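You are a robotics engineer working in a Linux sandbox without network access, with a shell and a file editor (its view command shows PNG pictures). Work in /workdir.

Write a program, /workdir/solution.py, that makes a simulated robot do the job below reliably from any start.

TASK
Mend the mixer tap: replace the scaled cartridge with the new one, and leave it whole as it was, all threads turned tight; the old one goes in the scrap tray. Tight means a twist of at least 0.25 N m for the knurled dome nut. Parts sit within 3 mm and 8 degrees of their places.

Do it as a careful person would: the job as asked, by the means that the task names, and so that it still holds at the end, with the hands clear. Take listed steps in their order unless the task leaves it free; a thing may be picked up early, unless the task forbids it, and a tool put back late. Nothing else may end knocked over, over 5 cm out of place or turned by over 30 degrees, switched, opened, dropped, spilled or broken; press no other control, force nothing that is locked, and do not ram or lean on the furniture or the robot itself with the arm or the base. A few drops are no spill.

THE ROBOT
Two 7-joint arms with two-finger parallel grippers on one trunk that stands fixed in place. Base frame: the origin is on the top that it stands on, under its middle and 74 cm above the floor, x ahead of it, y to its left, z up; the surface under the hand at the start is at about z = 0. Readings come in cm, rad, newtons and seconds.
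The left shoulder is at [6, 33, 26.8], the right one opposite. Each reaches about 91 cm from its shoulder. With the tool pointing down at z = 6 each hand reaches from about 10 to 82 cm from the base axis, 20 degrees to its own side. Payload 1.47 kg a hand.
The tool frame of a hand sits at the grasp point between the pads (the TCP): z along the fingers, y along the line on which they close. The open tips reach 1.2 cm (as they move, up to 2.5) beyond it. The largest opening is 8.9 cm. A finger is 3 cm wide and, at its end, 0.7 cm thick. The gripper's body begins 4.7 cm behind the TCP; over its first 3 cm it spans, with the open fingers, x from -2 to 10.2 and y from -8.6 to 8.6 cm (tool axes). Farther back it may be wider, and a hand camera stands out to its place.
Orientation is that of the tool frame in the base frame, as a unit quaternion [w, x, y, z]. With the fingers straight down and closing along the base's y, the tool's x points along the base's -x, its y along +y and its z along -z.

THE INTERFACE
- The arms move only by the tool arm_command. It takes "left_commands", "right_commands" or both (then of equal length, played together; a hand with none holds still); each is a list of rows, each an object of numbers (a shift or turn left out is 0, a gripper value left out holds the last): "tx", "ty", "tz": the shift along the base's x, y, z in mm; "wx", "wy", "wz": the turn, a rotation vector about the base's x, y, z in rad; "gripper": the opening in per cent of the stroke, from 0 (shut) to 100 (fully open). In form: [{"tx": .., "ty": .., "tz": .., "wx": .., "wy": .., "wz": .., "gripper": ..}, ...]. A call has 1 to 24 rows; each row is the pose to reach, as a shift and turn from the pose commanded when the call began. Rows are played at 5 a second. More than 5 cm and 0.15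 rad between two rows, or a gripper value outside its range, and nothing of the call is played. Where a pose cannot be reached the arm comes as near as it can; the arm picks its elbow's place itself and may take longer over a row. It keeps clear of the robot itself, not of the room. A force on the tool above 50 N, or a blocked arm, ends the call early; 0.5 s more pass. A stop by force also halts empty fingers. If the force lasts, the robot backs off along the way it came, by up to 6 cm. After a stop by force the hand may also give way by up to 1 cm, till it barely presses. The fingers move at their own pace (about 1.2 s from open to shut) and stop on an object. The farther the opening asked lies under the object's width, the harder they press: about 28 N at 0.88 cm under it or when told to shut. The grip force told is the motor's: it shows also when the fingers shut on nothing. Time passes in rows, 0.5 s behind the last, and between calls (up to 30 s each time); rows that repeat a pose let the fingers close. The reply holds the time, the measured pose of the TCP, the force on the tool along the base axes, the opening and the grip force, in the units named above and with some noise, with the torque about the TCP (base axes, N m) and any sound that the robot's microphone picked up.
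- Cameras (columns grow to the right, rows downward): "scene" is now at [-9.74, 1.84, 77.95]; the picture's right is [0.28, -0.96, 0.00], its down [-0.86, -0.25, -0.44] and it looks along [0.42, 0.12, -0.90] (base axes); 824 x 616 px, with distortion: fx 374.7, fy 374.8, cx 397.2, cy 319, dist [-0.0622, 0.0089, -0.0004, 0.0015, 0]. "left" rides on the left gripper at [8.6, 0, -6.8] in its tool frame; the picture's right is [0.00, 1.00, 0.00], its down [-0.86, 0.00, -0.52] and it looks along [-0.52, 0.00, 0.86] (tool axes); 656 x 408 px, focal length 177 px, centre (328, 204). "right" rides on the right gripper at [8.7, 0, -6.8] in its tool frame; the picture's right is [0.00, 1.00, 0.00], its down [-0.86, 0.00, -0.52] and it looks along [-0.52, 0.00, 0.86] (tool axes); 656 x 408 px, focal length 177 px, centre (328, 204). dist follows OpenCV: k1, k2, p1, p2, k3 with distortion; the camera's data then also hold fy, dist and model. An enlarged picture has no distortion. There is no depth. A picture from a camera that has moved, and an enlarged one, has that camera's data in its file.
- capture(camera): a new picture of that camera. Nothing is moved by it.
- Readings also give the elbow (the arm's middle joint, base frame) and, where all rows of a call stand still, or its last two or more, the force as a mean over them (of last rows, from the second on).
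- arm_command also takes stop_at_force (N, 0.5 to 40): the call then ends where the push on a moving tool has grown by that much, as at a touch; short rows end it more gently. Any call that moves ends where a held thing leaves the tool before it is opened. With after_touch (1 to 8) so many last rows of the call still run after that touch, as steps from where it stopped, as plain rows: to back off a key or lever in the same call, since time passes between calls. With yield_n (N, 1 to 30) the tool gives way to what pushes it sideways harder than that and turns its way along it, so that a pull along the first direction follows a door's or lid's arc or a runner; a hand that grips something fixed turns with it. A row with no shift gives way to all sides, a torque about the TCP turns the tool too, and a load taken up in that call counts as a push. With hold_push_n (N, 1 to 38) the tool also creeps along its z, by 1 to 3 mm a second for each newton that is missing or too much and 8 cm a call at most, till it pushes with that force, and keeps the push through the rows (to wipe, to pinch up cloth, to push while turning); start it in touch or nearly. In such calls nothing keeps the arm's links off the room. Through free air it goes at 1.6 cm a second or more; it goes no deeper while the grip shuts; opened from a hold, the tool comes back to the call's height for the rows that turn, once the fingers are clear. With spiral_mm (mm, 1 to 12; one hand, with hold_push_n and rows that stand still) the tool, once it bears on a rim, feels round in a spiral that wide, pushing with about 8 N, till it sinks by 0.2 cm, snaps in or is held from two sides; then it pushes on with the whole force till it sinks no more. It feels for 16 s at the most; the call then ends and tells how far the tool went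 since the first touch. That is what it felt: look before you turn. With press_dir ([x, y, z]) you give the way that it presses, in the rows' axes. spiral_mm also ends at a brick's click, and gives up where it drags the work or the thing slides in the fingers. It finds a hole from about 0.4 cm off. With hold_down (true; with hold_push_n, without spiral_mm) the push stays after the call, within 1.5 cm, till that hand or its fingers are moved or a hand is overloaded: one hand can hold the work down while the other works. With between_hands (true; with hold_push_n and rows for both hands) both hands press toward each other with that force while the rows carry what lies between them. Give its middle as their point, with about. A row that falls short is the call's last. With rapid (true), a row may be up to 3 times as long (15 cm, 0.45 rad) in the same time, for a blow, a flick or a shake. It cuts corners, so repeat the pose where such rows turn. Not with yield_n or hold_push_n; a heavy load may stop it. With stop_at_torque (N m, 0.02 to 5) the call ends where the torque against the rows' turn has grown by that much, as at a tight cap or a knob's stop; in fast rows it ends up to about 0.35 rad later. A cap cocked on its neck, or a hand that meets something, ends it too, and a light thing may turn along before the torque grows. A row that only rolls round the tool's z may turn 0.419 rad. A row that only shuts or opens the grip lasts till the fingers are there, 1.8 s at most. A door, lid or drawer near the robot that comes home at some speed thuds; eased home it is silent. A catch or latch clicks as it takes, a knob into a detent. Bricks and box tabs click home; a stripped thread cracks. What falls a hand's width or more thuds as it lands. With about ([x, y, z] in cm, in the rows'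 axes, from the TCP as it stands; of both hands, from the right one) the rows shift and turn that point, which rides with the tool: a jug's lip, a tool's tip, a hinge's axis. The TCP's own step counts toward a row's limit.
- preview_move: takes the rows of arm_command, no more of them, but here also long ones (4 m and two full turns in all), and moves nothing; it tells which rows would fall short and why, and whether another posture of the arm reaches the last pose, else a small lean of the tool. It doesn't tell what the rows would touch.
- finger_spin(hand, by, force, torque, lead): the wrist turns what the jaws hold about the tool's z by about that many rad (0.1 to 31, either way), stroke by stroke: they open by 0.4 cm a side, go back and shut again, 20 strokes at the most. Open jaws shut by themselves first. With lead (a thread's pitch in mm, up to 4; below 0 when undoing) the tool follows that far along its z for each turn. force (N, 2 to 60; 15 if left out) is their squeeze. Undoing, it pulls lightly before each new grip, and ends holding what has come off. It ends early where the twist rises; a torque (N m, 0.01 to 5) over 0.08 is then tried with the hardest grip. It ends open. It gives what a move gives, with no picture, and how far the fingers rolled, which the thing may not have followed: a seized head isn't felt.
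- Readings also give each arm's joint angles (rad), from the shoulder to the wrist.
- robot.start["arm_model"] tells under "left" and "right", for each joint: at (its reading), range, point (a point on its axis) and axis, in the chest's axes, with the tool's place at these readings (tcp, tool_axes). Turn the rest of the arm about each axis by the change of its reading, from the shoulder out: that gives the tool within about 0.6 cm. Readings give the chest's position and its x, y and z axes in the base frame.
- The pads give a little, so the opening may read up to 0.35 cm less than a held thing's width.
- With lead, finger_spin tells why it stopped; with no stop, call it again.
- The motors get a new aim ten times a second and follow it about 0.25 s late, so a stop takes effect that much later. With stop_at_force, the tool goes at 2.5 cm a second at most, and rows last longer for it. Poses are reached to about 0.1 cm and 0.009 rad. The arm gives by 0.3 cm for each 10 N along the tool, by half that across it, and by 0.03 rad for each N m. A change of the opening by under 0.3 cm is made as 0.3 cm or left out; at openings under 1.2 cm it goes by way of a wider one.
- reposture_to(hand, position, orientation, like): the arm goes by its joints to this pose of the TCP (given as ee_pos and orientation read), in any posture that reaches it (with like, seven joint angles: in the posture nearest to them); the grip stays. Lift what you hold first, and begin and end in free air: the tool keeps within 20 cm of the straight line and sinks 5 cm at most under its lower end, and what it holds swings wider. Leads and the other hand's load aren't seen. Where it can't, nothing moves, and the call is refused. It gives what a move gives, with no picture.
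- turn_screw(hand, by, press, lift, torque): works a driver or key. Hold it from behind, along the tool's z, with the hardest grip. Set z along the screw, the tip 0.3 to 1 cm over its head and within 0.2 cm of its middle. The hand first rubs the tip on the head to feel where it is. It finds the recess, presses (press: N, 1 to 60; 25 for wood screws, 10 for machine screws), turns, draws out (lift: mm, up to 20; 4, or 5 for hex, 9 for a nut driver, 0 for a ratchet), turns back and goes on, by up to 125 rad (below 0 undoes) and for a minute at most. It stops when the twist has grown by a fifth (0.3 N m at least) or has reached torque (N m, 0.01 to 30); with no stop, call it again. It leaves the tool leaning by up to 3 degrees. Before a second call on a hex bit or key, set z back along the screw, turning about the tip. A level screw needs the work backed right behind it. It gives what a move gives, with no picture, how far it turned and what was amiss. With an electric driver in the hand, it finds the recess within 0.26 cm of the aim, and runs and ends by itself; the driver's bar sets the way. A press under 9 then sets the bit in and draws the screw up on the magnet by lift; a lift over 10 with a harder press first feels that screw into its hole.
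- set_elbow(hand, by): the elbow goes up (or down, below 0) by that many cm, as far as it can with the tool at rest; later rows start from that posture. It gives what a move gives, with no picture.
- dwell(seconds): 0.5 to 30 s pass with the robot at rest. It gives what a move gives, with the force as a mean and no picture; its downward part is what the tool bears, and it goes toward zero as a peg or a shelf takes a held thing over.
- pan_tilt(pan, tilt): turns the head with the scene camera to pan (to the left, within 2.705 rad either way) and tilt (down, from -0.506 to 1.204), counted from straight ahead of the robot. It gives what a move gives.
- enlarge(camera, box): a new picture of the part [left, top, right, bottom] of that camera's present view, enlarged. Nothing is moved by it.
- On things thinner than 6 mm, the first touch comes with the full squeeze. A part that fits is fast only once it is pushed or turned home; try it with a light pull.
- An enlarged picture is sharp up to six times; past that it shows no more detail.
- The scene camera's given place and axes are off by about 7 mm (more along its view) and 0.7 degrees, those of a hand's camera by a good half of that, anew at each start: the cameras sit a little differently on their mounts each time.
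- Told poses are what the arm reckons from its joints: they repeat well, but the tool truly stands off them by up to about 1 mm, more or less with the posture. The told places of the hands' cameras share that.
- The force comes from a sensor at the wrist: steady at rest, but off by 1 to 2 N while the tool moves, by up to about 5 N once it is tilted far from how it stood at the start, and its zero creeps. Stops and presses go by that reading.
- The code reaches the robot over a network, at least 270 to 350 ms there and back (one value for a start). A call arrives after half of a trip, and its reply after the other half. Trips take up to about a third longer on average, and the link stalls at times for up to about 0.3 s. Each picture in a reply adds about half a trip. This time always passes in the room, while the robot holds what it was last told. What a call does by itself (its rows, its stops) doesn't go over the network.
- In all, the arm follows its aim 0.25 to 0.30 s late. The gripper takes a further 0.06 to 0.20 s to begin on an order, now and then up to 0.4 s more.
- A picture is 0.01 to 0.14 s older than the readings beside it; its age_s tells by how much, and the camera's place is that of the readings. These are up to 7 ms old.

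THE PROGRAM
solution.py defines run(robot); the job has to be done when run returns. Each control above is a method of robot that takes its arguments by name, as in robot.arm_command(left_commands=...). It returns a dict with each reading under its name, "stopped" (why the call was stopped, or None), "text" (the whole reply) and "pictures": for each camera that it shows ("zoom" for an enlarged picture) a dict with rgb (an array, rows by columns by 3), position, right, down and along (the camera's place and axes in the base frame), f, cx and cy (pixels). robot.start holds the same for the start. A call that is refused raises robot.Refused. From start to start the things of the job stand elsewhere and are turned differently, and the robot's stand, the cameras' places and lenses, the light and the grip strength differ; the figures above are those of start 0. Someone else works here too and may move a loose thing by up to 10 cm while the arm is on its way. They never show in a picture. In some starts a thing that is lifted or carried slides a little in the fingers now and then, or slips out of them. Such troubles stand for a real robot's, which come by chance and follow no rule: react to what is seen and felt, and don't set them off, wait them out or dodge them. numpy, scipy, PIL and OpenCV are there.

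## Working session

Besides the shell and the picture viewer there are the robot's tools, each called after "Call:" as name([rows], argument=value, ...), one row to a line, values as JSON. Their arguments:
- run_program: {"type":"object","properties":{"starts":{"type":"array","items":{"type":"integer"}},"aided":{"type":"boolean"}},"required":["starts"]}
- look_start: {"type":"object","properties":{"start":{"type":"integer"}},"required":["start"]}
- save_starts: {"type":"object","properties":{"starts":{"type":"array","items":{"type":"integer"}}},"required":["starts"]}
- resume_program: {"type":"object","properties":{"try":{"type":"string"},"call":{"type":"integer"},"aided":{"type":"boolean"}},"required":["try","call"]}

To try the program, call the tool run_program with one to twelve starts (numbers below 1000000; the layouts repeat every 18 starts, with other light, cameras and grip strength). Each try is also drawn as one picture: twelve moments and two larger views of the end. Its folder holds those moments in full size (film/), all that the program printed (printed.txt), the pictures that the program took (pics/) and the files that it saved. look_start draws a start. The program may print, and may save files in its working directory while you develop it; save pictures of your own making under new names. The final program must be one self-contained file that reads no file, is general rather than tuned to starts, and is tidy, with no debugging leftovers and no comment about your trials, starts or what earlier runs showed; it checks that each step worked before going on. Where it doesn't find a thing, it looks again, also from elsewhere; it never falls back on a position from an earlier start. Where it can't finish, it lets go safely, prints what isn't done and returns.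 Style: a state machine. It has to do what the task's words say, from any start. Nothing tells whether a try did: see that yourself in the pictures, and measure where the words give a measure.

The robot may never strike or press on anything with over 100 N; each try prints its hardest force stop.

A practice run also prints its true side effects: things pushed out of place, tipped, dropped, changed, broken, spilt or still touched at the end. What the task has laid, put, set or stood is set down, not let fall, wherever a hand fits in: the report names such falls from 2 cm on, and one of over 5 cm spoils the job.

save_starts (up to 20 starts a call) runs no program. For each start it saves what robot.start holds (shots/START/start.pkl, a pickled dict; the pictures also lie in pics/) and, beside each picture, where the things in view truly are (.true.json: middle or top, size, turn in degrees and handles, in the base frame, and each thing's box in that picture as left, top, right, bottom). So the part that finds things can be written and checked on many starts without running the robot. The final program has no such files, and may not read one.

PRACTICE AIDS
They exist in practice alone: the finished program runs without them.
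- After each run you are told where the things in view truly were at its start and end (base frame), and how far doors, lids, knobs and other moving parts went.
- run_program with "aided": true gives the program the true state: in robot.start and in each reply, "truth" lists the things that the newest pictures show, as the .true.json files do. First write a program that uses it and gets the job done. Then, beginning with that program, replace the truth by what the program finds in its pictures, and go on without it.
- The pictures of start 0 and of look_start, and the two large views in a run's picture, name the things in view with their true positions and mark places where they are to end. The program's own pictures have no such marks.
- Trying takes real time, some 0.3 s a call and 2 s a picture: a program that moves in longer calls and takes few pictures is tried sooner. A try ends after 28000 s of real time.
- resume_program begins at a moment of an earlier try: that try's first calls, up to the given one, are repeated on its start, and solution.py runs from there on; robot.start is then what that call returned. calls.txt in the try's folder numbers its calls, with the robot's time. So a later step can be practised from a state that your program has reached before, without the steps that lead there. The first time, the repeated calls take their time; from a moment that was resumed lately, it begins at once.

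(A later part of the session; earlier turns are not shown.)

```bash
cd /workdir; cat src/e_plan.py src/f_eyes.py
```

```text
# ---------------------------------------------------------------- grips

HOVER = 4.5
SPARE_OPENING = 1.8
MOST_LEAN = 1.15


class Grip(NamedTuple):
    """A way to hold a part: the tool's pose in its frame. A square grip is the one for fitting it to the tap."""

    tool: np.ndarray
    width: float
    cost: float = 0.0
    square: bool = False


def grips_at(centre, width, costs, fits=False, frame=np.eye(4)):
    """Grips from all sides on a place of a part; costs are by the turn of the closing line, in degrees."""
    grips = []
    for (yaw, cost), pitch in itertools.product(costs.items(), np.arange(-180, 180, 7.5)):
        towards = shift(*centre) @ frame @ turn(z=np.radians(yaw)) @ DOWN @ turn(y=np.radians(pitch))
        for aside, depth, extra in ((0, 1.0, 0), (0, 0.55, 0.7), (-0.8, 0.55, 1.5), (0.8, 0.55, 1.5)):
            grips.append(Grip(towards @ shift(x=aside, z=depth - tip_reach(width)), width, cost + extra,
                              fits and pitch == 0 and extra == 0 and cost < 2))
    return grips


def cartridge_grips():
    return (grips_at((0, 0, 5.5), 1.0, {90: 0, -90: 0, 0: 0.6, 180: 0.6}, fits=True)
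            + grips_at((0, 0, 1.5), 3.5, dict.fromkeys(range(0, 360, 30), 3.0)))


GRIPS = {"lever": grips_at((0, 0, 1.35), 3.8, {yaw: min(3.0, 0.05 * abs(abs(yaw) - 90)) for yaw in range(-180, 180, 15)},
                           fits=True)
         + grips_at((0, -3.9, 2.6), 2.1, {90: 4.0, -90: 4.0})
         + grips_at((0, -3.9, 2.6), 0.65, {90: 4.0, -90: 4.0}, frame=turn(y=np.pi / 2)),
         "nut": grips_at((0, 0, 1.35), 5.25, dict.fromkeys(range(0, 360, 15), 0.0), fits=True),
         "old": cartridge_grips()}
GRIPS["new"] = GRIPS["old"]


def lean_of(tool):
    return np.arccos(np.clip(-tool[..., 2, 2], -1.0, 1.0))


def clears_ground(tools, width, level=0.0):
    """Whether the hand stays off the ground at some poses, both open and shut on a width."""
    balls = np.r_[finger_balls(width), finger_balls(width + SPARE_OPENING), PALM_BALLS + [0, 0, 0, 0.5]]
    return (tools[..., 2, :3] @ balls[:, :3].T + tools[..., 2, 3:] - balls[:, 3]).min(-1) > level + 0.2


def fits_round(name, grip):
    """Whether the hand can come to a grip and shut with nothing but its pads touching the part."""
    coming = [moved_balls(shift(z=-back), hand_balls(grip.width + SPARE_OPENING)) for back in (0, 1.2, 2.4, 3.6)]
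    balls = moved_balls(grip.tool, np.vstack(coming + [finger_balls(grip.width + 0.4)]))
    return SHAPES[name].gap(balls[:, :3], balls[:, 3]) > 0


def stance(name, grip):
    """The most upright pose in which a part can be set on the ground with a grip, or None."""
    axis, angle = unit(np.cross(grip.tool[:3, 2], [0, 0, -1.0])), lean_of(grip.tool)
    for tilt in np.arange(max(0.0, angle - MOST_LEAN), angle + 0.05, 0.05):
        pose = SHAPES[name].grounded(turn(*axis * tilt))
        if clears_ground(pose @ grip.tool, grip.width):
            return pose
    return None


def level_stance(name, pose):
    """The pose on the ground, upright or lying, that is nearest to a pose."""
    axis = unit(np.cross(pose[:3, 2], [0, 0, 1.0]))
    return SHAPES[name].grounded(turn(*axis * wrapped(tilt_of(pose), np.pi / 2)) @ pose)


# ---------------------------------------------------------------- the room

class Misfit(NamedTuple):
    aside: float
    up: float
    tilt: float
    yaw: float

    def within(self, up):
        return self.aside < 0.25 and self.up < up and self.tilt < 0.1 and abs(self.yaw) < 0.11


class Room:
    """What is known of the table and of the things on it, and where a hand may go."""

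    def __init__(self, arms):
        self.arms, self.mat, self.poses, self.last_seen = arms, Mat(), {}, {}

    def set_tap(self, pose):
        """Notes the pose of the tap while it is still whole."""
        self.poses["tap"] = pose
        self.poses.update({name: self.seat(name) for name in ("old", "nut", "lever")})

    def other(self, arm):
        return next(each for each in self.arms if each is not arm)

    def seat(self, name):
        return self.poses["tap"] @ shift(z=SEAT_HEIGHT[name])

    def over_tap(self, pose, aside=2):
        return "tap" in self.poses and pose[2, 3] > 7 and np.hypot(*(pose - self.poses["tap"])[:2, 3]) < aside

    def on_tap(self, name):
        return self.over_tap(self.poses[name])

    def misfit(self, name):
        """How far a part on the tap is from its seat: aside, up, tilted and turned."""
        pose = inverse(self.seat(name)) @ self.poses[name]
        return Misfit(np.hypot(*pose[:2, 3]), pose[2, 3], tilt_of(pose), wrapped(yaw_of(pose), PERIOD[name]))

    def in_tray(self, name):
        middle = carry(inverse(self.poses["tray"]) @ self.poses[name], SHAPES[name].middle)
        return bool((np.abs(middle) < [5.5, 4.5, 4.5]).all())

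    def ground(self, places, name):
        """Some places where a thing may lie: for a part they are raised on the tap's plate and in the tray."""
        places = np.array(places, float) * [1, 1, 0]
        for base, half, level in (("tap", (7, 6), PLATE_TOP), ("tray", (6, 5), TRAY_FLOOR)):
            if name in PARTS and base in self.poses:
                places[(np.abs(carry(inverse(self.poses[base]), places)[:, :2]) < half).all(1), 2] = level
        return places

    def hider(self, *skip, without=None):
        """A test of which points the robot (without one arm) and the things (but some) hide from a view."""
        poses = {**self.poses, **{arm.held: arm.load_pose for arm in self.arms if arm.held}}
        things = [(SHAPES[name], inverse(pose)) for name, pose in poses.items() if name not in skip]
        robot = np.vstack([arm.foot if arm is without else arm.balls() for arm in self.arms])

        def hidden(view, points):
            balls = robot[np.linalg.norm(robot[:, :3] - view.eye, axis=1) > robot[:, 3] + 1.5]
            rays, centres = points - view.eye, balls[:, :3] - view.eye
            lengths = np.linalg.norm(rays, axis=1, keepdims=True)
            ahead = rays @ centres.T / lengths
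            misses = (centres ** 2).sum(1) - ahead ** 2 + (ahead - np.clip(ahead, 0, lengths)) ** 2
            covers = [(misses < balls[:, 3] ** 2).any(1)] + [solid.entry(view.eye, points) < 1 for solid in CAMERA_MAST]
            return np.any(covers + [shape.hides(carry(into, view.eye), carry(into, points)) for shape, into in things], 0)

        return hidden

    def gap(self, balls, skip=()):
        """The least distance of some balls from the things, and from the wall behind the table."""
        points, radii = balls[:, :3], balls[:, 3]
        gaps = [SHAPES[name].gap(carry(inverse(pose), points), radii)
                for name, pose in self.poses.items() if name not in skip]
        return min(gaps + [(self.mat.room_ahead(points) - radii).min()])

    def robot_gap(self, arm, balls):
        """The least distance of some balls at the end of one arm from the rest of the robot."""
        others = np.vstack([each.foot if each is arm else each.balls() for each in self.arms])
        return min([ball_gap(balls, others)] + [(solid.distance(balls[:, :3]) - balls[:, 3]).min() for solid in CAMERA_MAST])

    def strain(self, arm, tool, opening, skip=()):
        """How awkward a pose of the hand is, from 0 up; None where it is out of reach or touches something."""
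        fingers, palm = moved_balls(tool, finger_balls(opening)), moved_balls(tool, PALM_BALLS)
        gap = min(self.gap(fingers, skip), self.gap(palm) - 0.5)
        own = self.robot_gap(arm, np.r_[fingers, palm])
        if gap < 0.2 or own < -0.8:
            return None
        joints = arm.posture(tool)
        if joints is None or self.gap(arm.link_balls(joints)) < 0.5:
            return None
        return (max(0, 2.5 - gap) + 0.5 * max(0, 5 - own) + 3 * max(0, abs(joints[6]) - 2.0) + 0.15 * abs(joints[6])
                + 8 * max(0, joints[3] - 2.9) + 4 * max(0, 1.35 - joints[3]))

    def path(self, arm, goal, opening):
        """The poses up and round the arm's foot to over a goal, as low as is clear, and those down to it; or None."""
        start, balls, ends = arm.aim, arm.end_balls(opening), []
        for tool, near in ((start, -arm.sense * arm.reading("joint angles")[6]), (goal, 0.0)):
            reach, bearing = arm.polar(tool[:3, 3])
            roll = near + wrapped(yaw_of(tool) - bearing - near)
            ends.append((np.array([reach, bearing, roll]), inverse(standing(*tool[:3, 3], yaw_of(tool))) @ tool))
        (first, first_lean), (last, last_lean) = ends
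        length = np.hypot(last[0] - first[0], (last[1] - first[1]) * max(first[0], last[0]))
        angle = abs(last[1:].sum() - first[1:].sum()) + apart(first_lean, last_lean)[1]
        level = []
        for share in np.linspace(0, 1, 2 + int(max(length / 3.0, angle / 0.13))):
            reach, bearing, roll = first + share * (last - first)
            x, y = arm.shoulder[:2] + reach * np.array([np.cos(bearing), np.sin(bearing)])
            level.append(standing(x, y, 0, bearing + roll) @ blend(first_lean, last_lean, share))

        def swept(poses):
            return np.vstack([moved_balls(pose, balls) for pose in poses])

        at_ends = min(0.5, self.gap(swept([start, goal])) - 0.05)
        own_at_ends = min(0.0, self.robot_gap(arm, swept([start, goal])) - 0.05)
        sweep = swept(level)
        lowest = (8.0 if length > 4 else 3.0) - (sweep[:, 2] - sweep[:, 3]).min()
        for height in np.arange(max(start[2, 3], goal[2, 3], lowest), 47.0, 1.5):
            raised = sweep + [0, 0, height, 0]
            if self.gap(raised) > min(2.0, max(at_ends, 0.3 * length)) and self.robot_gap(arm, raised) > own_at_ends:
                across = [shift(z=height) @ pose for pose in level]
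                up, down = straight(start, across[0]), straight(across[-1], goal)
                return (up + across[1:], down) if self.gap(swept(up + down)) >= at_ends else None
        return None

    def retreats(self, arm, places):
        """High poses of a hand with their postures, those first at which the arm is far from the air over some places."""
        def crowding(joints):
            balls = arm.balls_at(STROKE, *joints)[len(arm.foot):]
            balls = balls[balls[:, 3] > 3]
            gaps = np.linalg.norm(balls[:, None, :2] - np.array(places)[:, :2], axis=2) - balls[:, 3:]
            return np.exp(-gaps / 6).max(1).sum() + 0.05 * abs(joints[2]) + 10 * (self.gap(balls) < 3)

        options = []
        for reach, bearing in itertools.product((26, 36), np.radians(np.arange(-120, 121, 15))):
            tool = standing(*arm.shoulder[:2], 38, bearing) @ shift(x=reach) @ DOWN
            strain = self.strain(arm, tool, STROKE)
            if strain is not None:
                postures = (arm.posture(tool, swivel) for swivel in (0, -0.6, 0.6, -1.2, 1.2))
                joints = min((each for each in postures if each is not None), key=crowding)
                outside = self.mat.margin(place_of(tool)) == 0
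                options.append((strain + 10 * crowding(joints) + 2 * outside + 0.02 * apart(tool, arm.aim)[0], (tool, joints)))
        return cheapest(options)

    def free_spots(self, arm, name):
        """Places on the bare mat where an arm can stand a part and take it up again, roomy and near the tap first."""
        tap = place_of(self.poses["tap"])
        places, options, spots = self.mat.places(2.0, tap, 50), [], []
        for place, margin in zip(places, self.mat.margin(places)):
            reach = arm.polar(place)[0]
            if place[0] > 10 and 24 < reach < 60:
                column = np.array([[*place[:2], 2, 3.0], [*place[:2], 9, 4.5], [*place[:2], 16, 6.0]])
                gap = min(self.gap(column, [name]), self.robot_gap(arm, column) - 2, margin - 5)
                cost = 0.1 * np.linalg.norm(place - tap) + 0.6 * max(0, 6 - gap) + 0.2 * max(0, 30 - reach)
                options.append((cost if gap > 0 else None, place))
        for place in cheapest(options):
            if all(np.linalg.norm(place - spot) > 3.5 for spot in spots):
                spots.append(place)
        return spots

    def tray_spots(self):
        return carry(self.poses["tray"], sorted(grid((0, -1.7, 1.7, -3.4, 3.4), (0, -2.4, 2.4), [TRAY_FLOOR]).tolist(),
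                                                key=lambda spot: np.hypot(*spot[:2])))

    def placings(self, arm, name, grip, pose, spots, room):
        """The ways to set a part down on some spots in a stance, with some room round it, as (strain, pose)."""
        hand_yaw = yaw_of(pose @ grip.tool)
        for spot in spots:
            bearing = arm.polar(spot)[1]
            options = []
            for roll in np.radians([0, 30, -30, 60, -60, 90, -90, 120, -120, 145, -145]):
                placed = standing(*spot, bearing + roll - hand_yaw) @ pose
                outline = moved_balls(placed, SHAPES[name].balls)
                outline[:, 2] = np.maximum(outline[:, 2], 1.5)
                if min(self.gap(outline, [name]), self.robot_gap(arm, outline)) > room:
                    strain = self.strain(arm, placed @ grip.tool, grip.width + SPARE_OPENING, [name])
                    if strain is not None and arm.posture(shift(z=6) @ placed @ grip.tool) is not None:
                        options.append((strain, placed))
                if len(options) == 3:
                    break
            yield from sorted(options, key=lambda option: option[0])

    def seatings(self, arm, name, grip):
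        """The ways to fit a part to the tap with a grip, as (strain, pose)."""
        seats = [self.seat(name) @ turn(z=angle) for angle in ALIKE_TURNS[name]]
        for seat in sorted(seats, key=lambda seat: abs(arm.roll(seat @ grip.tool))):
            strain = self.strain(arm, seat @ grip.tool, grip.width + SPARE_OPENING, PARTS)
            if strain is not None:
                yield strain, seat

    def grips(self, arm, name, rate):
        """The grips by which an arm can take a part, the best first; rate(grip) is a further cost, or None."""
        pose, grips = self.poses[name], GRIPS[name]
        tools, widths = pose @ np.array([grip.tool for grip in grips]), np.array([grip.width for grip in grips])
        usable = (lean_of(tools) < MOST_LEAN) & (np.abs(tools[:, 2, 1]) < 0.3 + np.sin(tilt_of(pose)) * self.on_tap(name))
        if name in ("old", "new") and tilt_of(pose) > 0.8:
            usable &= widths > 2
        for width in np.unique(widths):
            usable[widths == width] &= clears_ground(tools[widths == width], width)

        def access(grip):
            tool = pose @ grip.tool
            if not fits_round(name, grip) or arm.posture(tool @ shift(z=-HOVER)) is None:
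                return None
            return self.strain(arm, tool, grip.width + SPARE_OPENING, [name])

        return cheapest_by_stages(((grips[i].cost + 3 * lean_of(tools[i]) + 2 * abs(tools[i, 2, 1]), grips[i])
                                   for i in np.flatnonzero(usable)), rate, access)


# ---------------------------------------------------------------- seeing

CAMERAS = ("scene", "left", "right")
SEARCH_STEP = {"leaflet": 2.0, "whole": 1.0, "tray": 1.0}
MISTAKEN_TURNS = {"old": range(30, 180, 30), "new": range(30, 180, 30), "tray": [90]}
CREDIBLE, CERTAIN = 0.45, 0.7


class Sighting(NamedTuple):
    merit: float
    pose: np.ndarray


class Eyes:
    """Takes pictures and measures the things in them."""

    def __init__(self, link, room):
        self.link, self.room = link, room
        self.arms = {arm.side: arm for arm in room.arms}
        self.first = dict(link.pictures)
        self.mounts = {side: inverse(arm.pose) @ camera_pose(self.first[side]) for side, arm in self.arms.items()}
        self.corrections = dict.fromkeys(CAMERAS, np.eye(4))
        self.calibrated = set()

    def wide(self, camera):
        if camera not in self.link.pictures:
            self.link.pictures[camera] = self.link.call("capture", camera=camera)["pictures"][camera]
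        return View(self.link.pictures[camera], self.corrections[camera])

    def foreseen(self, side, tool):
        """The geometry of a hand camera's view with the tool at a pose."""
        return View(self.first[side], self.corrections[side], tool @ self.mounts[side])

    def close_up(self, camera, points, margin):
        """An enlarged view of some points with a margin round them."""
        view = self.wide(camera) if camera == "scene" else self.foreseen(camera, self.arms[camera].pose)
        pixels = np.clip(view.project(points), 0, view.size)
        spans = np.ptp(pixels, axis=0) / 2 + margin * view.scale(points.mean(0))
        half = view.size * np.clip((spans / view.size).max(), 1 / 12, 0.5)
        if half[0] > 0.4 * view.size[0]:
            return self.wide(camera)
        centre = np.clip((pixels.max(0) + pixels.min(0)) / 2, half, view.size - half)
        reply = self.link.call("enlarge", camera=camera, box=np.r_[centre - half, centre + half].tolist())
        return View(reply["pictures"]["zoom"], self.corrections[camera])

    def examine(self, name, camera, guess):
        """What a close-up shows of a thing near a guess."""
        view = self.close_up(camera, carry(guess, SHAPES[name].corners), 2.0)
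        sight = self.on_the_tap if name in PARTS and self.room.over_tap(guess) else self.on_the_table
        merit, pose = sight(name, view, guess)
        alike = [pose @ turn(z=angle) for angle in ALIKE_TURNS.get(name, [0])]
        return Sighting(merit, min(alike, key=lambda each: apart(each, guess)[1]))

    def on_the_table(self, name, view, guess):
        shape, step, hidden = SHAPES[name], SEARCH_STEP.get(name, 0.5), self.room.hider(name)
        search = Search(view, shape, hidden)

        def merit(fit):
            return fit.support * search.tint(fit.pose)[0]

        offsets = step * np.arange(-4, 5)
        places = self.room.ground(carry(guess, shape.middle) + grid(offsets, offsets, [0]), name)
        starts = [pose for _, pose in search.best_in(RESTS[name], places, step)]
        level = (0.8 * step, 0.8 * step, 0.2 if name in ("whole", "leaflet") else 0.06, 0.01, 0.01, 0.1)
        fit = best_fit(shape, view, starts, [level], hidden, merit)
        starts = [fit.pose @ turn(z=np.radians(angle)) for angle in (0, *MISTAKEN_TURNS.get(name, ()))]
        fit = best_fit(shape, view, starts, [level] + [(0.4, 0.4, 0.3, 0.15, 0.15, 0.1)] * (name in PARTS), hidden, merit)
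        return Sighting(merit(fit), fit.pose)

    def on_the_tap(self, name, view, guess):
        def merit(fit):
            return fit.support ** 2 * min(1.0, fit.count / 50)

        slack = 0.02 if view.scale(place_of(guess)) > 20 else 0.5
        turns = {"lever": (0, -25, 25), "nut": [0]}.get(name, (0, 45, 90, 135))
        starts = [self.room.seat(name) @ standing(0, 0, height, np.radians(angle))
                  for height in np.arange(0, 3.1, 0.75) for angle in turns]
        spreads = [(slack, slack, 0.35, 0, 0, 0.15), (0.2, 0.2, 0.2, 0.05, 0.05, 0.1), (0.4, 0.4, 0.4, 0.2, 0.2, 0.1)]
        fit = best_fit(SHAPES[name], view, starts, spreads, self.room.hider(name), merit)
        return Sighting(merit(fit), fit.pose)

    def seek(self, name, near):
        """The best sighting of a thing in the present views of all cameras; near is where it was last, or None."""
        step, guesses = SEARCH_STEP.get(name, 0.5), []
        places = self.room.ground(self.room.mat.places(step), name)
        for camera in CAMERAS:
            search = Search(self.wide(camera), SHAPES[name], self.room.hider(name))
            trust = 0.1 * (camera in self.calibrated) - 0.05 * (camera == "scene")
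            guesses += [(-score - trust, (camera, pose))
                        for score, pose in search.guesses(RESTS[name], places, step, 5) if score > 0.25]
        best = Sighting(0.0, np.eye(4))
        if name in PARTS and near is not None and self.room.over_tap(near, 8):
            guesses += [(-1.0, (side, self.room.seat(name))) for side in self.calibrated]
        for camera, pose in cheapest(guesses)[:4]:
            if best.merit < CERTAIN:
                best = max(best, self.examine(name, camera, pose), key=lambda sighting: sighting.merit)
        return best

    def shows_mat(self, side, points):
        """Whether a hand's camera sees the mat at those of some points that it can see."""
        view = self.wide(side)
        pixels = view.project(points)
        seen = view.shows(pixels) & ~self.room.hider()(view, points)
        return (view.sample(view.colours["green"], pixels)[seen] < 0.5).sum() < 0.12 * len(points)

    def measure_load(self, arm):
        """Measures how a part lies between the fingers; tells whether that could be seen."""
        name = arm.held
        view = self.close_up(arm.side, carry(arm.load_pose, SHAPES[name].corners), 1.5)
        tool = view.told @ inverse(self.mounts[arm.side])
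        twist = 0.03 if name == "lever" else 0.0
        spreads = [(0.04, 0.02, 0.3, 0, 0.005, twist), (0.25, 0.04, 0.25, 0.01, 0.08, twist),
                   (0.5, 0.04, 0.5, 0.02, 0.25, twist)]
        fit = best_fit(SHAPES[name], view, [tool @ inverse(arm.hold.tool)], spreads, self.room.hider(name),
                       lambda fit: fit.support, tool @ shift(z=1.3))
        if fit.support > CREDIBLE:
            arm.hold = arm.hold._replace(tool=inverse(fit.pose) @ tool)
        return fit.support > CREDIBLE

    def calibrate(self, side, shape, shots):
        """Finds the error of a camera's mount from some (view, hider) of the tap, and gives the tap's pose."""
        first = standing(*self.room.poses["tap"][:2, 3], 0, yaw_of(self.room.poses["tap"]))
        poses = [Fit(shape, view, first, (1.0, 1.0, 0.5, 0.01, 0.01, 0.04), hidden).pose for view, hidden in shots]
        errors, spread = np.zeros(10), np.array([0.4, 0.4, 0.4, 0.01, 0.01, 0.01, 2.0, 2.0, 0.03, 0.1])

        def misses(trial):
            for trace in traces:
                trace.view.correct(shift(*trial[:3]) @ turn(*trial[3:6]))
            return np.concatenate([(trace.offsets(first @ standing(*trial[6:])) - targets) * weights * 4 / trace.noise
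                                   for trace, (targets, weights) in zip(traces, matches)] + [trial / spread])

        for slack in (0.1, 0.08, 0.04):
            traces = [Trace(view, shape, pose, hidden, 4 * slack) for (view, hidden), pose in zip(shots, poses)]
            matches = [trace.nearest(np.zeros(len(trace.points)), slack) for trace in traces]
            errors = least_squares(misses, errors, x_scale=spread, loss="soft_l1").x
            misses(errors)
            poses = [first @ standing(*errors[6:])] * len(shots)
        if ramp(np.concatenate([weights for _, weights in matches]), 0.2, 0.5).mean() < 0.55:
            raise Setback("the views of the tap do not agree")
        self.corrections[side] = shift(*errors[:3]) @ turn(*errors[3:6])
        self.calibrated.add(side)
        return poses[0]
```

```bash
cd /workdir; cat src/g_hands.py
```

```text
# ---------------------------------------------------------------- handling

TRIES = 12
MOST_PUSH = 40.0


class Hands:
    """What the arms can do: go about, look for things, take parts, set them down and press them."""

    def __init__(self, link, room, eyes):
        self.link, self.room, self.eyes = link, room, eyes
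        self.main = room.arms[0]

    # going about

    def check(self, arm, stopped=None):
        """Raises a setback where the load has gone or a move met something."""
        if arm.held and (arm.opening < arm.hold.width - 0.55 or "left the tool" in (stopped or "")):
            name = arm.held
            self.link.call("dwell", seconds=2.0)
            if arm.opening < 0.4:
                self.room.last_seen[name], arm.held, arm.hold = arm.load_pose, None, None
                raise Setback(f"the {NAMES[name]} slipped out of the fingers")
            arm.hold = arm.hold._replace(width=arm.opening, square=False)
            raise Setback(f"the {NAMES[name]} shifted in the fingers")
        if stopped:
            raise Setback(f"a move was stopped: {stopped}")

    def move(self, arm, goal, step=3.0, **options):
        self.check(arm, arm.line(goal, step, **options))

    def feel(self, arm, goal, force, step=0.3):
        """Moves slowly toward a pose; tells whether something was met on the way."""
        stopped = arm.line(goal, step, stop_at_force=force)
        met = "as much as was asked" in (stopped or "")
        self.check(arm, None if met else stopped)
        return met

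    def settle(self, arm, joints=None):
        gap = self.room.gap(moved_balls(arm.aim, arm.end_balls(arm.opening)))
        arm.settle(np.clip(gap / 2, 0.15, 1.5), joints)
        self.check(arm)

    def travel(self, arm, goal, opening=None, then=()):
        """Takes a hand to a pose, if there is a clear way and it can then go on to some more poses."""
        legs = self.room.path(arm, goal, max(arm.opening, opening or 0))
        if legs is None or not arm.can_follow([*legs[0], *legs[1], *then]):
            return False
        for leg in legs:
            self.check(arm, arm.play(leg, opening))
            self.settle(arm)
        if apart(arm.pose, goal)[0] > 0.5:
            raise Setback("the arm fell short of its goal")
        return True

    def travel_to_any(self, arm, goals, opening=None):
        return any(self.travel(arm, goal, opening) for goal in itertools.islice(goals, TRIES))

    def retire(self, arm, places):
        """Takes an arm up and out of the way of work at some places."""
        for tool, joints in self.room.retreats(arm, places)[:TRIES]:
            if self.travel(arm, tool, STROKE):
                self.settle(arm, joints)
                return

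    # looking

    def go_look(self, arm, points, rolls, stand):
        """Brings a hand's camera to where it sees some points, at one of some rolls and near a stand from them."""
        centre, hidden = points.mean(0) * [1, 1, 0], self.room.hider(without=arm)
        options = []
        for (rank, roll), change in itertools.product(enumerate(rolls), grid((0, -6, 6, 14), (0, -6, 6), (0, 4, 9))):
            tool = standing(*centre, arm.polar(centre)[1] + roll) @ shift(*stand + change) @ DOWN
            strain = self.room.strain(arm, tool, STROKE)
            if strain is not None and self.room.gap(moved_balls(tool, hand_balls(STROKE))) > 3:
                view = self.eyes.foreseen(arm.side, tool)
                seen = view.shows(view.project(points), 15) & ~hidden(view, points)
                options.append((strain + 8 * (1 - seen.mean()) + 0.2 * rank + 0.15 * np.linalg.norm(change), tool))
        return self.travel_to_any(arm, cheapest(options), STROKE)

    def outlooks(self, near):
        """Moves the cameras to one outlook after another, at first round a pose if there is one."""
        yield
        height = 28 if {"tap", "leaflet"} <= self.room.poses.keys() else 36
        other = self.room.other(self.main)
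        areas = [] if near is None else [(self.main, place_of(near))]
        areas += [(arm, arm.shoulder + circle(32, count=6)[i]) for i in (0, 1, -1) for arm in (self.main, other)]
        for arm, centre in areas:
            self.link.call("pan_tilt", pan=float(np.arctan2(centre[1], centre[0] + 10)), tilt=1.1)
            for roll in (0.0, 2.0, -2.0):
                points = self.room.ground(centre + np.r_[circle(8, count=8), circle(16, count=8)], "tap")
                if self.go_look(arm, points + [0, 0, 1.5], roll + np.array([0, 0.4, -0.4]), np.array([10, 0, height])):
                    if height > 30:
                        self.room.mat.add(self.eyes.wide(arm.side))
                    yield
            if arm is other:
                self.retire(arm, [self.main.shoulder + [25, 0, 0], [25, 0, 0]])

    def find(self, name, arm=None):
        """Looks for a thing: with an arm's camera where it should be, then everywhere and from elsewhere."""
        room = self.room
        expected = room.last_seen[name] = room.poses.pop(name, room.last_seen.get(name))
        best = Sighting(0.0, expected)
        if arm is not None:
            best = self.eyes.examine(name, arm.side, expected)
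        if best.merit < CREDIBLE:
            for count, _ in enumerate(self.outlooks(expected)):
                best = max(best, self.eyes.seek(name, expected), key=lambda sighting: sighting.merit)
                if best.merit > max(CREDIBLE, 0.6 - 0.05 * count):
                    break
            else:
                raise Setback(f"the {NAMES[name]} is nowhere to be seen")
        room.poses[name] = best.pose

    def look_at(self, name, height):
        """Takes the working hand to a good view of a thing, and measures it anew."""
        points = carry(self.room.poses[name], SHAPES[name].points[::4])
        self.go_look(self.main, points, np.radians([0, 45, -45, 90, -90, 135, -135]), np.array([6, 0, height]))
        self.find(name, self.main)

    def calibrate(self, arm, name):
        """Looks at the tap from all round with an arm's camera to learn how that is mounted; gives the tap's pose."""
        tap, shots = self.room.poses["tap"], []
        points = carry(tap, SHAPES[name].points[::3])
        for roll, stand in ((-1.9, (-2, 4, 23)), (-0.6, (5, -4, 25)), (0.6, (-2, -4, 23)), (1.9, (5, 4, 25))):
            if self.go_look(arm, points, roll + np.array([0, 0.3, -0.3, 0.6, -0.6]), np.array(stand)):
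                hidden = self.room.hider(*("tap", *PARTS) if name == "whole" else ["tap"])
                for area in (circle(8, 1.0), circle(3, SHAPES[name].corners[:, 2].max() - 1.5)):
                    shots.append((self.eyes.close_up(arm.side, carry(tap, area), 1.5), hidden))
        if len(shots) < 4:
            raise Setback("the tap cannot be seen from enough sides")
        return self.eyes.calibrate(arm.side, SHAPES[name], shots)

    # taking

    def take(self, arm, name, rate):
        """Grips a part in the way that rates best, after a last look at it; tells whether there was a way."""
        for _ in range(5):
            expected = self.room.poses[name]
            for grip in itertools.islice(self.room.grips(arm, name, rate), TRIES):
                tool = expected @ grip.tool
                if self.travel(arm, tool @ shift(z=-HOVER), grip.width + SPARE_OPENING, then=[tool]):
                    break
            else:
                return False
            if not self.room.on_tap(name) or self.room.misfit(name).aside > 1e-6:
                self.find(name, arm)
            distance, angle = apart(tool, self.room.poses[name] @ grip.tool)
            if distance < 0.6 and angle < 0.15 and apart(arm.aim, tool)[0] < HOVER + 1:
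                self.close_on(arm, name, grip)
                return True
        raise Setback(f"the {NAMES[name]} is not where it was seen")

    def close_on(self, arm, name, grip):
        tool = self.room.poses[name] @ grip.tool
        self.move(arm, tool @ shift(z=-HOVER))
        met = self.feel(arm, tool, 6, step=1.0) and apart(arm.pose, tool)[0] > 0.25
        if not met:
            arm.grip(0)
        self.room.last_seen[name] = self.room.poses.pop(name)
        if met or abs(arm.opening - grip.width) > 0.4:
            arm.grip(grip.width + SPARE_OPENING)
            self.move(arm, tool @ shift(z=-HOVER))
            raise Setback(f"the fingers missed the {NAMES[name]}")
        arm.held, arm.hold = name, grip

    def lift(self, arm):
        """Raises the load, gently while it is on the tap."""
        name, pose = arm.held, arm.load_pose
        rise = CLEAR_HEIGHT[name] + 0.5 - pose[2, 3] if self.room.over_tap(pose) else 0.0
        if rise > 0 and self.feel(arm, shift(z=rise) @ arm.aim, 10 if name == "nut" else MOST_PUSH):
            raise Setback(f"the {NAMES[name]} does not come off")
        self.move(arm, shift(z=1.0 if rise > 0 else 2.5) @ arm.aim, 1.0)

    # setting down

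    def bring_over(self, arm, poses, height):
        """Carries the load to some height over the first of some poses that can be reached, and gives that pose."""
        for pose in itertools.islice(poses, TRIES):
            tool = pose @ arm.hold.tool
            if self.travel(arm, shift(z=height) @ tool, then=[tool]):
                return pose
        raise Setback(f"there is no way to bring the {NAMES[arm.held]} to its place")

    def lower(self, arm, pose, free):
        """Lowers the load to a pose till it touches, by feel from some height on; gives the height that is left."""
        self.eyes.measure_load(arm)
        tool = pose @ arm.hold.tool
        self.move(arm, shift(z=max(free, arm.aim[2, 3] - tool[2, 3])) @ tool)
        self.move(arm, shift(z=free) @ tool)
        self.feel(arm, shift(z=-1.0) @ tool, 4)
        return arm.pose[2, 3] - tool[2, 3]

    def release(self, arm):
        """Opens the fingers and draws the hand back."""
        name, opening = arm.held, arm.opening + SPARE_OPENING
        self.room.poses[name], arm.held, arm.hold = arm.load_pose, None, None
        arm.grip(opening)
        self.move(arm, arm.aim @ shift(z=-HOVER), 1.5)

    def set_down(self, arm, pose):
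        name = arm.held
        if self.lower(arm, pose, 1.2) > 0.8:
            raise Setback(f"something is in the way of the {NAMES[name]}")
        self.release(arm)
        self.find(name, arm)

    def park(self, arm):
        """Stands the load, as upright as its grip allows, on a bare place where the working hand can take it."""
        name, grip = arm.held, arm.hold
        pose = stance(name, grip)
        pose = level_stance(name, arm.load_pose) if pose is None else pose
        spots = self.room.free_spots(self.main, name)
        for _ in range(4):
            placed = self.bring_over(arm, (each for _, each in self.room.placings(arm, name, grip, pose, spots, 2.5)), 7.5)
            under = carry(placed, SHAPES[name].corners[::3]) * [1, 1, 0]
            if self.eyes.shows_mat(arm.side, (under[:, None] + circle(1.5, count=4)).reshape(-1, 3)):
                self.set_down(arm, placed)
                return
            spots = [spot for spot in spots if np.linalg.norm(spot[:2] - placed[:2, 3]) > 10]
        raise Setback(f"there is no bare place for the {NAMES[name]}")

    # getting a part into the right grip

    def fetch(self, name, rate):
        """Takes a part up in the working hand, after standing it elsewhere or otherwise as long as no grip rates."""
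        for _ in range(6):
            if self.take(self.main, name, rate):
                self.lift(self.main)
                return
            self.rearrange(name)
        raise Setback(f"the {NAMES[name]} cannot be got into the right grip")

    def rearrange(self, name):
        def rate(grip):
            pose = stance(name, grip)
            return None if pose is None else 8 * tilt_of(pose) + 4 * carry(pose, SHAPES[name].middle)[2]

        if self.take(self.main, name, rate):
            self.lift(self.main)
            self.park(self.main)
            return
        other = self.room.other(self.main)
        places = [place_of(self.room.poses[each]) for each in ("tap", name)]
        self.retire(self.main, places)
        try:
            if other.side not in self.eyes.calibrated:
                self.calibrate(other, "tap")
            if not self.take(other, name, rate):
                raise Setback(f"the {NAMES[name]} lies where no hand can take it")
            self.lift(other)
            self.park(other)
        finally:
            if not other.held:
                self.retire(other, [place_of(pose) for pose in self.room.poses.values()])

    # pressing

    def press(self, arm, enough):
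        """Pushes down step by step, giving way sideways, till enough(push) holds or the push is as hard as is safe."""
        zero, felt = arm.force_at_rest(), np.zeros(3)
        for _ in range(30):
            if enough(felt[2]) or felt[2] > MOST_PUSH:
                break
            sink = np.clip(0.03 * (MOST_PUSH + 2 - felt[2]), 0.05, 0.25 if arm.held else 0.12)
            self.check(arm, arm.play([shift(*0.012 * felt[:2], -sink) @ arm.aim] * 3))
            felt = arm.force - zero
        self.check(arm, arm.play([arm.pose] * 3))


# ---------------------------------------------------------------- turning the nut

PITCH, THREAD_LENGTH = 0.15, 0.6
MOST_TURNING = 45.0
SNUG_TWIST, ENOUGH_TWIST, FULL_TWIST = 0.1, 0.32, 0.42


class Strokes:
    """Turns the nut in the working hand by rolls of the wrist, following its thread, with a new grip for each roll."""

    def __init__(self, hands, way):
        self.hands, self.arm, self.way = hands, hands.main, way
        self.axis, self.done, self.turned = self.arm.aim, 0.0, 0.0
        self.first, self.last = -self.room_to_roll(-way), self.room_to_roll(way)
        if self.last - self.first < 1.0:
            raise Setback("the hand has no room to turn the dome nut")

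    def room_to_roll(self, way):
        arm, room, opening, tools = self.arm, self.hands.room, self.arm.opening + SPARE_OPENING, []
        for roll in way * np.arange(0.2, 5.3, 0.2):
            tool = self.axis @ turn(z=-roll)
            if (abs(arm.roll(self.axis) + roll) > 2.5 or room.strain(arm, tool, opening) is None
                    or room.robot_gap(arm, moved_balls(tool, PALM_BALLS)) < 0.5):
                break
            tools.append(tool)
        while tools and not arm.can_follow(tools):
            del tools[-2:]
        return 0.2 * len(tools)

    def pose(self, done, turned):
        """The tool's pose when a stroke has gone so far, and the nut has been turned by so much in all."""
        rise = min(THREAD_LENGTH, turned * PITCH / (2 * np.pi))
        return shift(z=self.way * rise) @ self.axis @ turn(z=-self.way * done)

    def advance(self, goal, step, **options):
        """Goes on with the stroke; tells whether the twist stopped it."""
        gains = np.linspace(0, goal - self.done, 2 + int(abs(goal - self.done) / step))[1:]
        stopped = self.arm.play([self.pose(self.done + gain, self.turned + gain) for gain in gains], **options)
        twisted, middle = "torque grew" in (stopped or ""), (self.first + self.last) / 2
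        self.hands.check(self.arm, None if twisted else stopped)
        done = middle + wrapped(self.way * (yaw_of(self.arm.aim) - yaw_of(self.axis)) - middle)
        self.done, self.turned = done, self.turned + done - self.done
        return twisted

    def grip_anew(self):
        arm, above = self.arm, shift(z=3.0)
        arm.held = None
        try:
            arm.grip(arm.hold.width + SPARE_OPENING)
            self.hands.move(arm, above @ self.pose(self.done, self.turned))
            back = np.linspace(self.done, self.first, 2 + int((self.done - self.first) / 0.4))[1:]
            self.hands.check(arm, arm.play([above @ self.pose(done, self.turned) for done in back]))
            self.hands.settle(arm)
            self.hands.move(arm, self.pose(self.first, self.turned), 1.0, stop_at_force=15)
        finally:
            arm.held = "nut"
        arm.grip(0)
        self.done = self.first

    def undo(self):
        """Turns till a light pull lifts the nut; tells whether it came to that."""
        while self.turned < MOST_TURNING:
            self.advance(self.last, 0.4)
            if not self.hands.feel(self.arm, shift(z=0.9) @ self.arm.aim, 6, step=0.1):
                return True
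            self.hands.move(self.arm, self.pose(self.done, self.turned))
            self.grip_anew()
        return False

    def tighten(self):
        """Runs the nut down, then turns on in small steps till it is tight; gives the twist that it withstood."""
        zero = np.median([self.twist_at(self.done) for _ in range(3)])
        while self.turned < MOST_TURNING:
            if self.done > self.last - 0.65:
                self.grip_anew()
            if self.advance(self.last - 0.5, 0.15, stop_at_torque=0.2):
                twists = []
                while len(twists) < 3 or (SNUG_TWIST < np.median(twists[-3:]) < FULL_TWIST and len(twists) < 15):
                    twists.append(self.twist_at(self.done + 0.03) - zero)
                if (twist := np.median(twists[-5:] if len(twists) == 15 else twists[-3:])) > ENOUGH_TWIST:
                    return twist
        return 0.0

    def twist_at(self, goal):
        self.advance(goal, 0.1)
        return self.arm.reading("moment")[2]
```

```bash
cd /workdir; cat src/h_job.py; cat dev/hooks.py; cat dev/build.sh; cat dev/pr.sh
```

```text
# ---------------------------------------------------------------- the job

MOST_VISITS = 7
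STEPS = {"survey": "finding the things", "measure_tap": "measuring the tap", "remove_lever": "taking the lever off",
         "remove_nut": "undoing the dome nut", "scrap_old": "putting the scaled cartridge in the tray",
         "fit_cartridge": "fitting the new cartridge", "fit_nut": "setting the dome nut on",
         "tighten_nut": "tightening the dome nut", "fit_lever": "setting the lever on",
         "latch_lever": "pressing the lever home", "inspect": "the last look"}


class Job:
    """A state machine: each state is a method that does one step, checks it and names the next state."""

    def __init__(self, robot):
        self.link = Link(robot)
        self.room = Room([Arm(self.link, side) for side in ("right", "left")])
        self.eyes = Eyes(self.link, self.room)
        self.hands = Hands(self.link, self.room, self.eyes)
        self.mended = False

    @property
    def arm(self):
        return self.hands.main

    def run(self):
        state, visits, shaken = "survey", Counter(), False
        while state != "done" and visits[state] < MOST_VISITS:
            visits[state] += 1
            try:
                if shaken:
                    self.take_stock()
                state, shaken = getattr(self, state)(), False
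            except Setback as setback:
                print(f"Setback in {STEPS[state]}: {setback}.")
                shaken = True
        self.withdraw()
        if state == "done":
            print("The tap is mended.")
        else:
            print("Not done:", "; ".join(list(STEPS.values())[list(STEPS).index(state):]))

    def empty(self, arm):
        """Lets go of a part where it sits on the tap, else sets it down on the mat."""
        pose = arm.load_pose
        if self.room.over_tap(pose) and pose[2, 3] < SEAT_HEIGHT[arm.held] + 0.8:
            self.hands.release(arm)
        else:
            self.hands.lift(arm)
            self.hands.park(arm)

    def take_stock(self):
        """After a setback: empties the hands and finds the things that have gone."""
        for arm in self.room.arms:
            if arm.held:
                self.empty(arm)
        for name in (*PARTS, "tray") if "tap" in self.room.poses else ():
            if name not in self.room.poses:
                self.hands.find(name)

    def withdraw(self):
        """Leaves both hands empty and clear of the things."""
        for arm in self.room.arms:
            try:
                if arm.held:
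                    self.empty(arm)
            except Setback:
                if arm.held:
                    arm.line(shift(z=-arm.aim[2, 3]) @ arm.aim, 0.5, stop_at_force=4)
                    arm.held = None
                    arm.grip(arm.opening + SPARE_OPENING)
            if arm.aim[2, 3] < 30:
                arm.line(shift(z=30 - arm.aim[2, 3]) @ arm.aim, stop_at_force=10)

    def fetch_to_fit(self, name):
        """Takes a part in a grip with which it can be fitted, holds it over the tap and lowers it till it touches."""
        def rate(grip):
            return next(self.room.seatings(self.arm, name, grip), [None])[0] if grip.square else None

        self.hands.fetch(name, rate)
        rim = CLEAR_HEIGHT[name] - SEAT_HEIGHT[name]
        seats = (seat for _, seat in self.room.seatings(self.arm, name, self.arm.hold))
        seat = self.hands.bring_over(self.arm, seats, rim + 1.5)
        return self.hands.lower(self.arm, seat, rim + 0.6)

    def height_left(self, name):
        return self.arm.load_pose[2, 3] - SEAT_HEIGHT[name]

    def feel_for_hole(self):
        stopped = self.arm.play([self.arm.aim] * 3, hold_push_n=8, spiral_mm=3)
        self.hands.check(self.arm, stopped if "left the tool" in (stopped or "") else None)

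    def let_go_and_look(self, name):
        self.hands.release(self.arm)
        self.hands.find(name, self.arm)

    def sits(self, name, up):
        return self.room.on_tap(name) and self.room.misfit(name).within(up)

    # the states

    def survey(self):
        room = self.room
        for camera in CAMERAS:
            room.mat.add(self.eyes.wide(camera))
        for name in ("leaflet", "whole", "tray", "new"):
            if name not in room.poses:
                self.hands.find(name)
        room.set_tap(room.poses.pop("whole"))
        return "measure_tap"

    def measure_tap(self):
        room = self.room
        work = [place_of(room.poses[name]) for name in ("tap", "tap", "tap", "tray", "new")]
        self.hands.main, idle = sorted(room.arms, key=lambda arm: sum(
            max(0, 25 - reach, reach - 58) + 0.01 * abs(reach - 40) for reach, _ in map(arm.polar, work)))
        self.hands.retire(idle, work)
        room.set_tap(self.hands.calibrate(self.arm, "whole"))
        self.hands.look_at("leaflet", 34)
        return "remove_lever"

    def remove_lever(self):
        if self.room.on_tap("lever"):
            self.hands.fetch("lever", lambda grip: 0.0 if grip.square else 10.0)
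            self.hands.park(self.arm)
        return "remove_nut"

    def remove_nut(self):
        if self.room.on_tap("nut"):
            if not self.hands.take(self.arm, "nut", lambda grip: 0.0 if grip.square else None):
                raise Setback("the dome nut is out of reach")
            if not Strokes(self.hands, 1).undo():
                self.let_go_and_look("nut")
                raise Setback("the dome nut is still on its thread")
            self.hands.lift(self.arm)
            self.hands.park(self.arm)
        return "scrap_old"

    def scrap_old(self):
        room, arm = self.room, self.arm

        def placings(grip):
            pose = level_stance("old", room.poses["old"] if "old" in room.poses else arm.load_pose)
            return room.placings(arm, "old", grip, pose, room.tray_spots(), 0.5)

        if not room.in_tray("old"):
            self.hands.fetch("old", lambda grip: next(placings(grip), [None])[0])
            for _ in range(3):
                tray = room.poses["tray"]
                pose = self.hands.bring_over(arm, (each for _, each in placings(arm.hold)), 7.5)
                sighting = self.eyes.examine("tray", arm.side, tray)
                if sighting.merit < CREDIBLE:
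                    room.last_seen["tray"] = room.poses.pop("tray")
                    raise Setback("the scrap tray is not where it was")
                room.poses["tray"] = sighting.pose
                if apart(tray, sighting.pose)[0] < 0.5:
                    break
            self.hands.set_down(arm, pose)
            if not room.in_tray("old"):
                raise Setback("the scaled cartridge is not in the tray")
        return "inspect" if self.mended else "fit_cartridge"

    def fit_cartridge(self):
        if not self.sits("new", 0.2):
            if self.fetch_to_fit("new") > 2.6:
                self.feel_for_hole()
            if self.height_left("new") > 2.6:
                raise Setback("the new cartridge does not find the bore")
            self.hands.press(self.arm, lambda push: push > 25 and self.height_left("new") < 0.15)
            self.let_go_and_look("new")
            if not self.sits("new", 0.2):
                raise Setback("the new cartridge is not down in its seat")
        return "fit_nut"

    def fit_nut(self):
        if not self.sits("nut", 0.8):
            if self.fetch_to_fit("nut") > 0.85:
                self.feel_for_hole()
            self.let_go_and_look("nut")
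            if not self.sits("nut", 0.8):
                raise Setback("the dome nut does not sit square on its thread")
        return "tighten_nut"

    def tighten_nut(self):
        room = self.room
        room.poses["nut"] = shift(z=room.misfit("nut").up) @ room.seat("nut")
        if not self.hands.take(self.arm, "nut", lambda grip: 0.0 if grip.square else None):
            raise Setback("the dome nut is out of reach")
        twist = Strokes(self.hands, -1).tighten()
        self.let_go_and_look("nut")
        if twist < ENOUGH_TWIST or not self.sits("nut", 0.35):
            print("The dome nut did not run down tight; it is taken off again.")
            return "remove_nut"
        print(f"The dome nut withstands {twist:.2f} N m.")
        return "fit_lever"

    def fit_lever(self):
        if not self.sits("lever", 0.6):
            if self.fetch_to_fit("lever") > 1.0:
                self.feel_for_hole()
            self.let_go_and_look("lever")
            if not self.sits("lever", 0.6):
                raise Setback("the lever does not sit on the stem")
        return "latch_lever"

    def latch_lever(self):
        room, arm = self.room, self.arm
        top = room.seat("lever") @ shift(z=2.56 + tip_reach(0))
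        tools = cheapest((strain if strain is None else strain + abs(np.sin(yaw)), tool)
                         for yaw in np.radians(range(0, 360, 30)) for tool in [top @ turn(z=yaw) @ DOWN]
                         for strain in [room.strain(arm, tool, 0, ["lever"])])
        if not self.hands.travel_to_any(arm, [shift(z=2.5) @ tool for tool in tools]):
            raise Setback("the lever is out of reach")
        arm.grip(0)
        self.link.sounds.clear()
        if self.hands.feel(arm, shift(z=-3.0) @ arm.aim, 3):
            self.hands.press(arm, lambda push: self.link.heard("snap"))
        self.hands.move(arm, shift(z=2.5) @ arm.aim)
        arm.grip(STROKE)
        self.hands.find("lever", arm)
        if not (self.link.heard("snap") or self.lever_holds()) or not self.sits("lever", 0.2):
            return "fit_lever"
        self.mended = True
        return "inspect"

    def lever_holds(self):
        """Tries the lever with a light pull."""
        if not self.hands.take(self.arm, "lever", lambda grip: 0.0 if grip.square else None):
            raise Setback("the lever is out of reach")
        start, zero = self.arm.aim, self.arm.force_at_rest()
        for rise in np.arange(0.04, 0.3, 0.04):
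            self.arm.play([shift(z=rise) @ start] * 3)
            pull = zero[2] - self.arm.force[2]
            if pull > 3.5:
                break
        self.hands.feel(self.arm, start, 8, step=0.1)
        self.let_go_and_look("lever")
        return pull > 3.5 and not self.link.heard("pop")

    def inspect(self):
        self.hands.look_at("old", 22)
        sighting = self.eyes.examine("tray", self.arm.side, self.room.poses["tray"])
        if sighting.merit > CREDIBLE:
            self.room.poses["tray"] = sighting.pose
        return "done" if self.room.in_tray("old") else "scrap_old"


def run(robot):
    Job(robot).run()


# ---- dev hooks
import pickle, traceback, time
np.set_printoptions(precision=2, suppress=True, linewidth=190, legacy='1.25')
LOG, TRUTH, NOW = [], {}, [0.0]
TN = {'lever': 'tap lever', 'nut': 'knurled dome nut', 'old': 'scaled cartridge', 'new': 'new cartridge', 'tray': 'scrap tray', 'leaflet': 'leaflet'}
def say(*a): print(f"[{len(LOG)} t{NOW[0]:.0f}]", *a)
def packed(r):
    return {**r, 'pictures': {k: {**p, 'rgb': cv2.imencode('.png', p['rgb'])[1]} for k, p in r['pictures'].items()}}
def note(r):
    NOW[0] = r.get('t', NOW[0])
    if r['pictures']:
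        TRUTH.clear(); TRUTH.update({t['name']: t for t in r.get('truth', [])})
def off(name, P):
    t = TRUTH.get(TN.get(name))
    if P is None: return ''
    txt = f"at {place_of(P)} yaw {np.degrees(yaw_of(P)):.0f} tilt {np.degrees(tilt_of(P)):.0f}"
    if t is None: return txt
    c = carry(P, SHAPES[name].corners); mid = (c.min(0) + c.max(0)) / 2 if t.get('tilt', 0) > 3 else carry(P, SHAPES[name].middle)
    d = np.r_[mid[:2] - t['centre'][:2], c[:, 2].min() - t['foot_top_z'][0]]
    dy = np.degrees(wrapped(yaw_of(P) - np.radians(t['yaw']), PERIOD.get(name, np.pi)))
    return txt + f" | err {d} {dy:.0f}deg truetilt {t.get('tilt')}" + (' BAD' if np.abs(d).max() > 0.3 and name != 'leaflet' else '')
def wrap(cls, name, after=None, before=None):
    old = getattr(cls, name)
    def new(s, *a, **k):
        if before: before(s, *a, **k)
        r = old(s, *a, **k)
        if after: after(r, s, *a, **k)
        return r
    setattr(cls, name, new)
def after_call(r, s, name, **a):
    LOG.append((name, a, packed(r))); note(r)
    heard = [l for l in r['text'].splitlines() if l.startswith('heard')]
    side = a.get('hand') or ('left' if 'left_commands' in a else 'right')
    if name == 'preview_move' and 'fall short' in r['text']: say('   preview:', r['text'].splitlines()[0][:170])
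    elif r.get('stopped') or heard:
        say('   ', name, side, 'stopped:', r.get('stopped'), heard, 'p', r.get(side + '_ee_pos'), 'F', r.get(side + '_ft_force'), 'w', r.get(side + '_grip_width'))
wrap(Link, 'call', after_call)
SEEN = []
def record(kind):
    def f(s, *a):
        SEEN.append((kind, len(LOG), [x.side if isinstance(x, Arm) else x for x in a], dict(s.room.poses), {x.side: (x.held, x.hold and tuple(x.hold)) for x in s.room.arms}, dict(s.corrections), list(s.link.pictures)))
    return f
for _n in ('examine', 'measure_load', 'seek'): wrap(Eyes, _n, before=record(_n))
wrap(Eyes, 'examine', lambda r, s, n, c, g: say(f"  examine {n} {c} merit {r.merit:.2f}", off(n, r.pose)))
wrap(Eyes, 'seek', lambda r, s, n, g: say(f"  seek {n} merit {r.merit:.2f}"))
wrap(Eyes, 'measure_load', lambda r, s, a: say(f"  load {a.held} seen {r}", off(a.held, a.load_pose)))
wrap(Eyes, 'shows_mat', lambda r, s, *a: r or say("  NO MAT"))
wrap(Eyes, 'calibrate', lambda r, s, side, sh, shots: say(f"  calibrated {side} {len(shots)} tap {place_of(r)} {np.degrees(yaw_of(r)):.1f}", TRUTH.get(TN['nut'], {}).get('centre'), TRUTH.get(TN['lever'], {}).get('yaw'), place_of(s.corrections[side]), np.degrees(rotvec_of(s.corrections[side]))))
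wrap(Hands, 'close_on', lambda r, s, a, n, g: say(f" {a.side} took {n} lean {np.degrees(lean_of(a.pose)):.0f} roll {a.roll(a.pose):.1f} w {a.opening} square {g.square}"))
wrap(Hands, 'lower', lambda r, s, a, p, f: say(f"  lowered {a.held} to {place_of(p)} left {r:.2f}"))
wrap(Hands, 'press', lambda r, s, a, e: say(f"  pressed to {place_of(a.pose)}"))
wrap(Strokes, 'advance', lambda r, s, g, step, **k: say(f"   stroke done {s.done:.2f} of {s.first:.1f}..{s.last:.1f} turned {s.turned:.2f} M {s.arm.reading('moment')} F {s.arm.force} j {s.arm.reading('joint angles')[2::2]}"))
for _n in [*STEPS, 'take_stock', 'withdraw']: wrap(Job, _n, before=lambda s, _n=_n: say('==', _n, f'cpu {time.process_time():.0f}'))
def run(robot):
    LOG.append(('start', {}, packed(robot.start))); note(robot.start)
    try: main(robot)
    except Exception: print(traceback.format_exc()[-1500:])
    finally:
        say('END', f'cpu {time.process_time():.0f}'); pickle.dump(LOG, open('log.pkl', 'wb')); pickle.dump(SEEN, open('seen.pkl', 'wb')); print('\n' * 1500)
def main(robot): Job(robot).run()
#!/bin/sh
# build.sh [extra dev files...]
cd /workdir; cat src/*.py "$@" > solution.py; python -m py_compile solution.py && rm -rf __pycache__
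#!/bin/sh
# pr.sh RUNDIR [grep pattern]
grep -v '^$' /workdir/runs/$1/printed.txt | sed -e 's/stopped in row \([0-9]*\) ([a-z]* hand): /row \1: /' -e 's/the force on the tool changed by as much as was asked.*tool got/TOUCH/' -e 's/; the commanded pose is now the measured one//' -e 's/arm_command //' -e 's/ \[\] / /' | grep -E "${2:-.}" | cut -c1-200
```

```bash
cd /workdir; dev/build.sh dev/hooks.py
```

```text
(no output)
```

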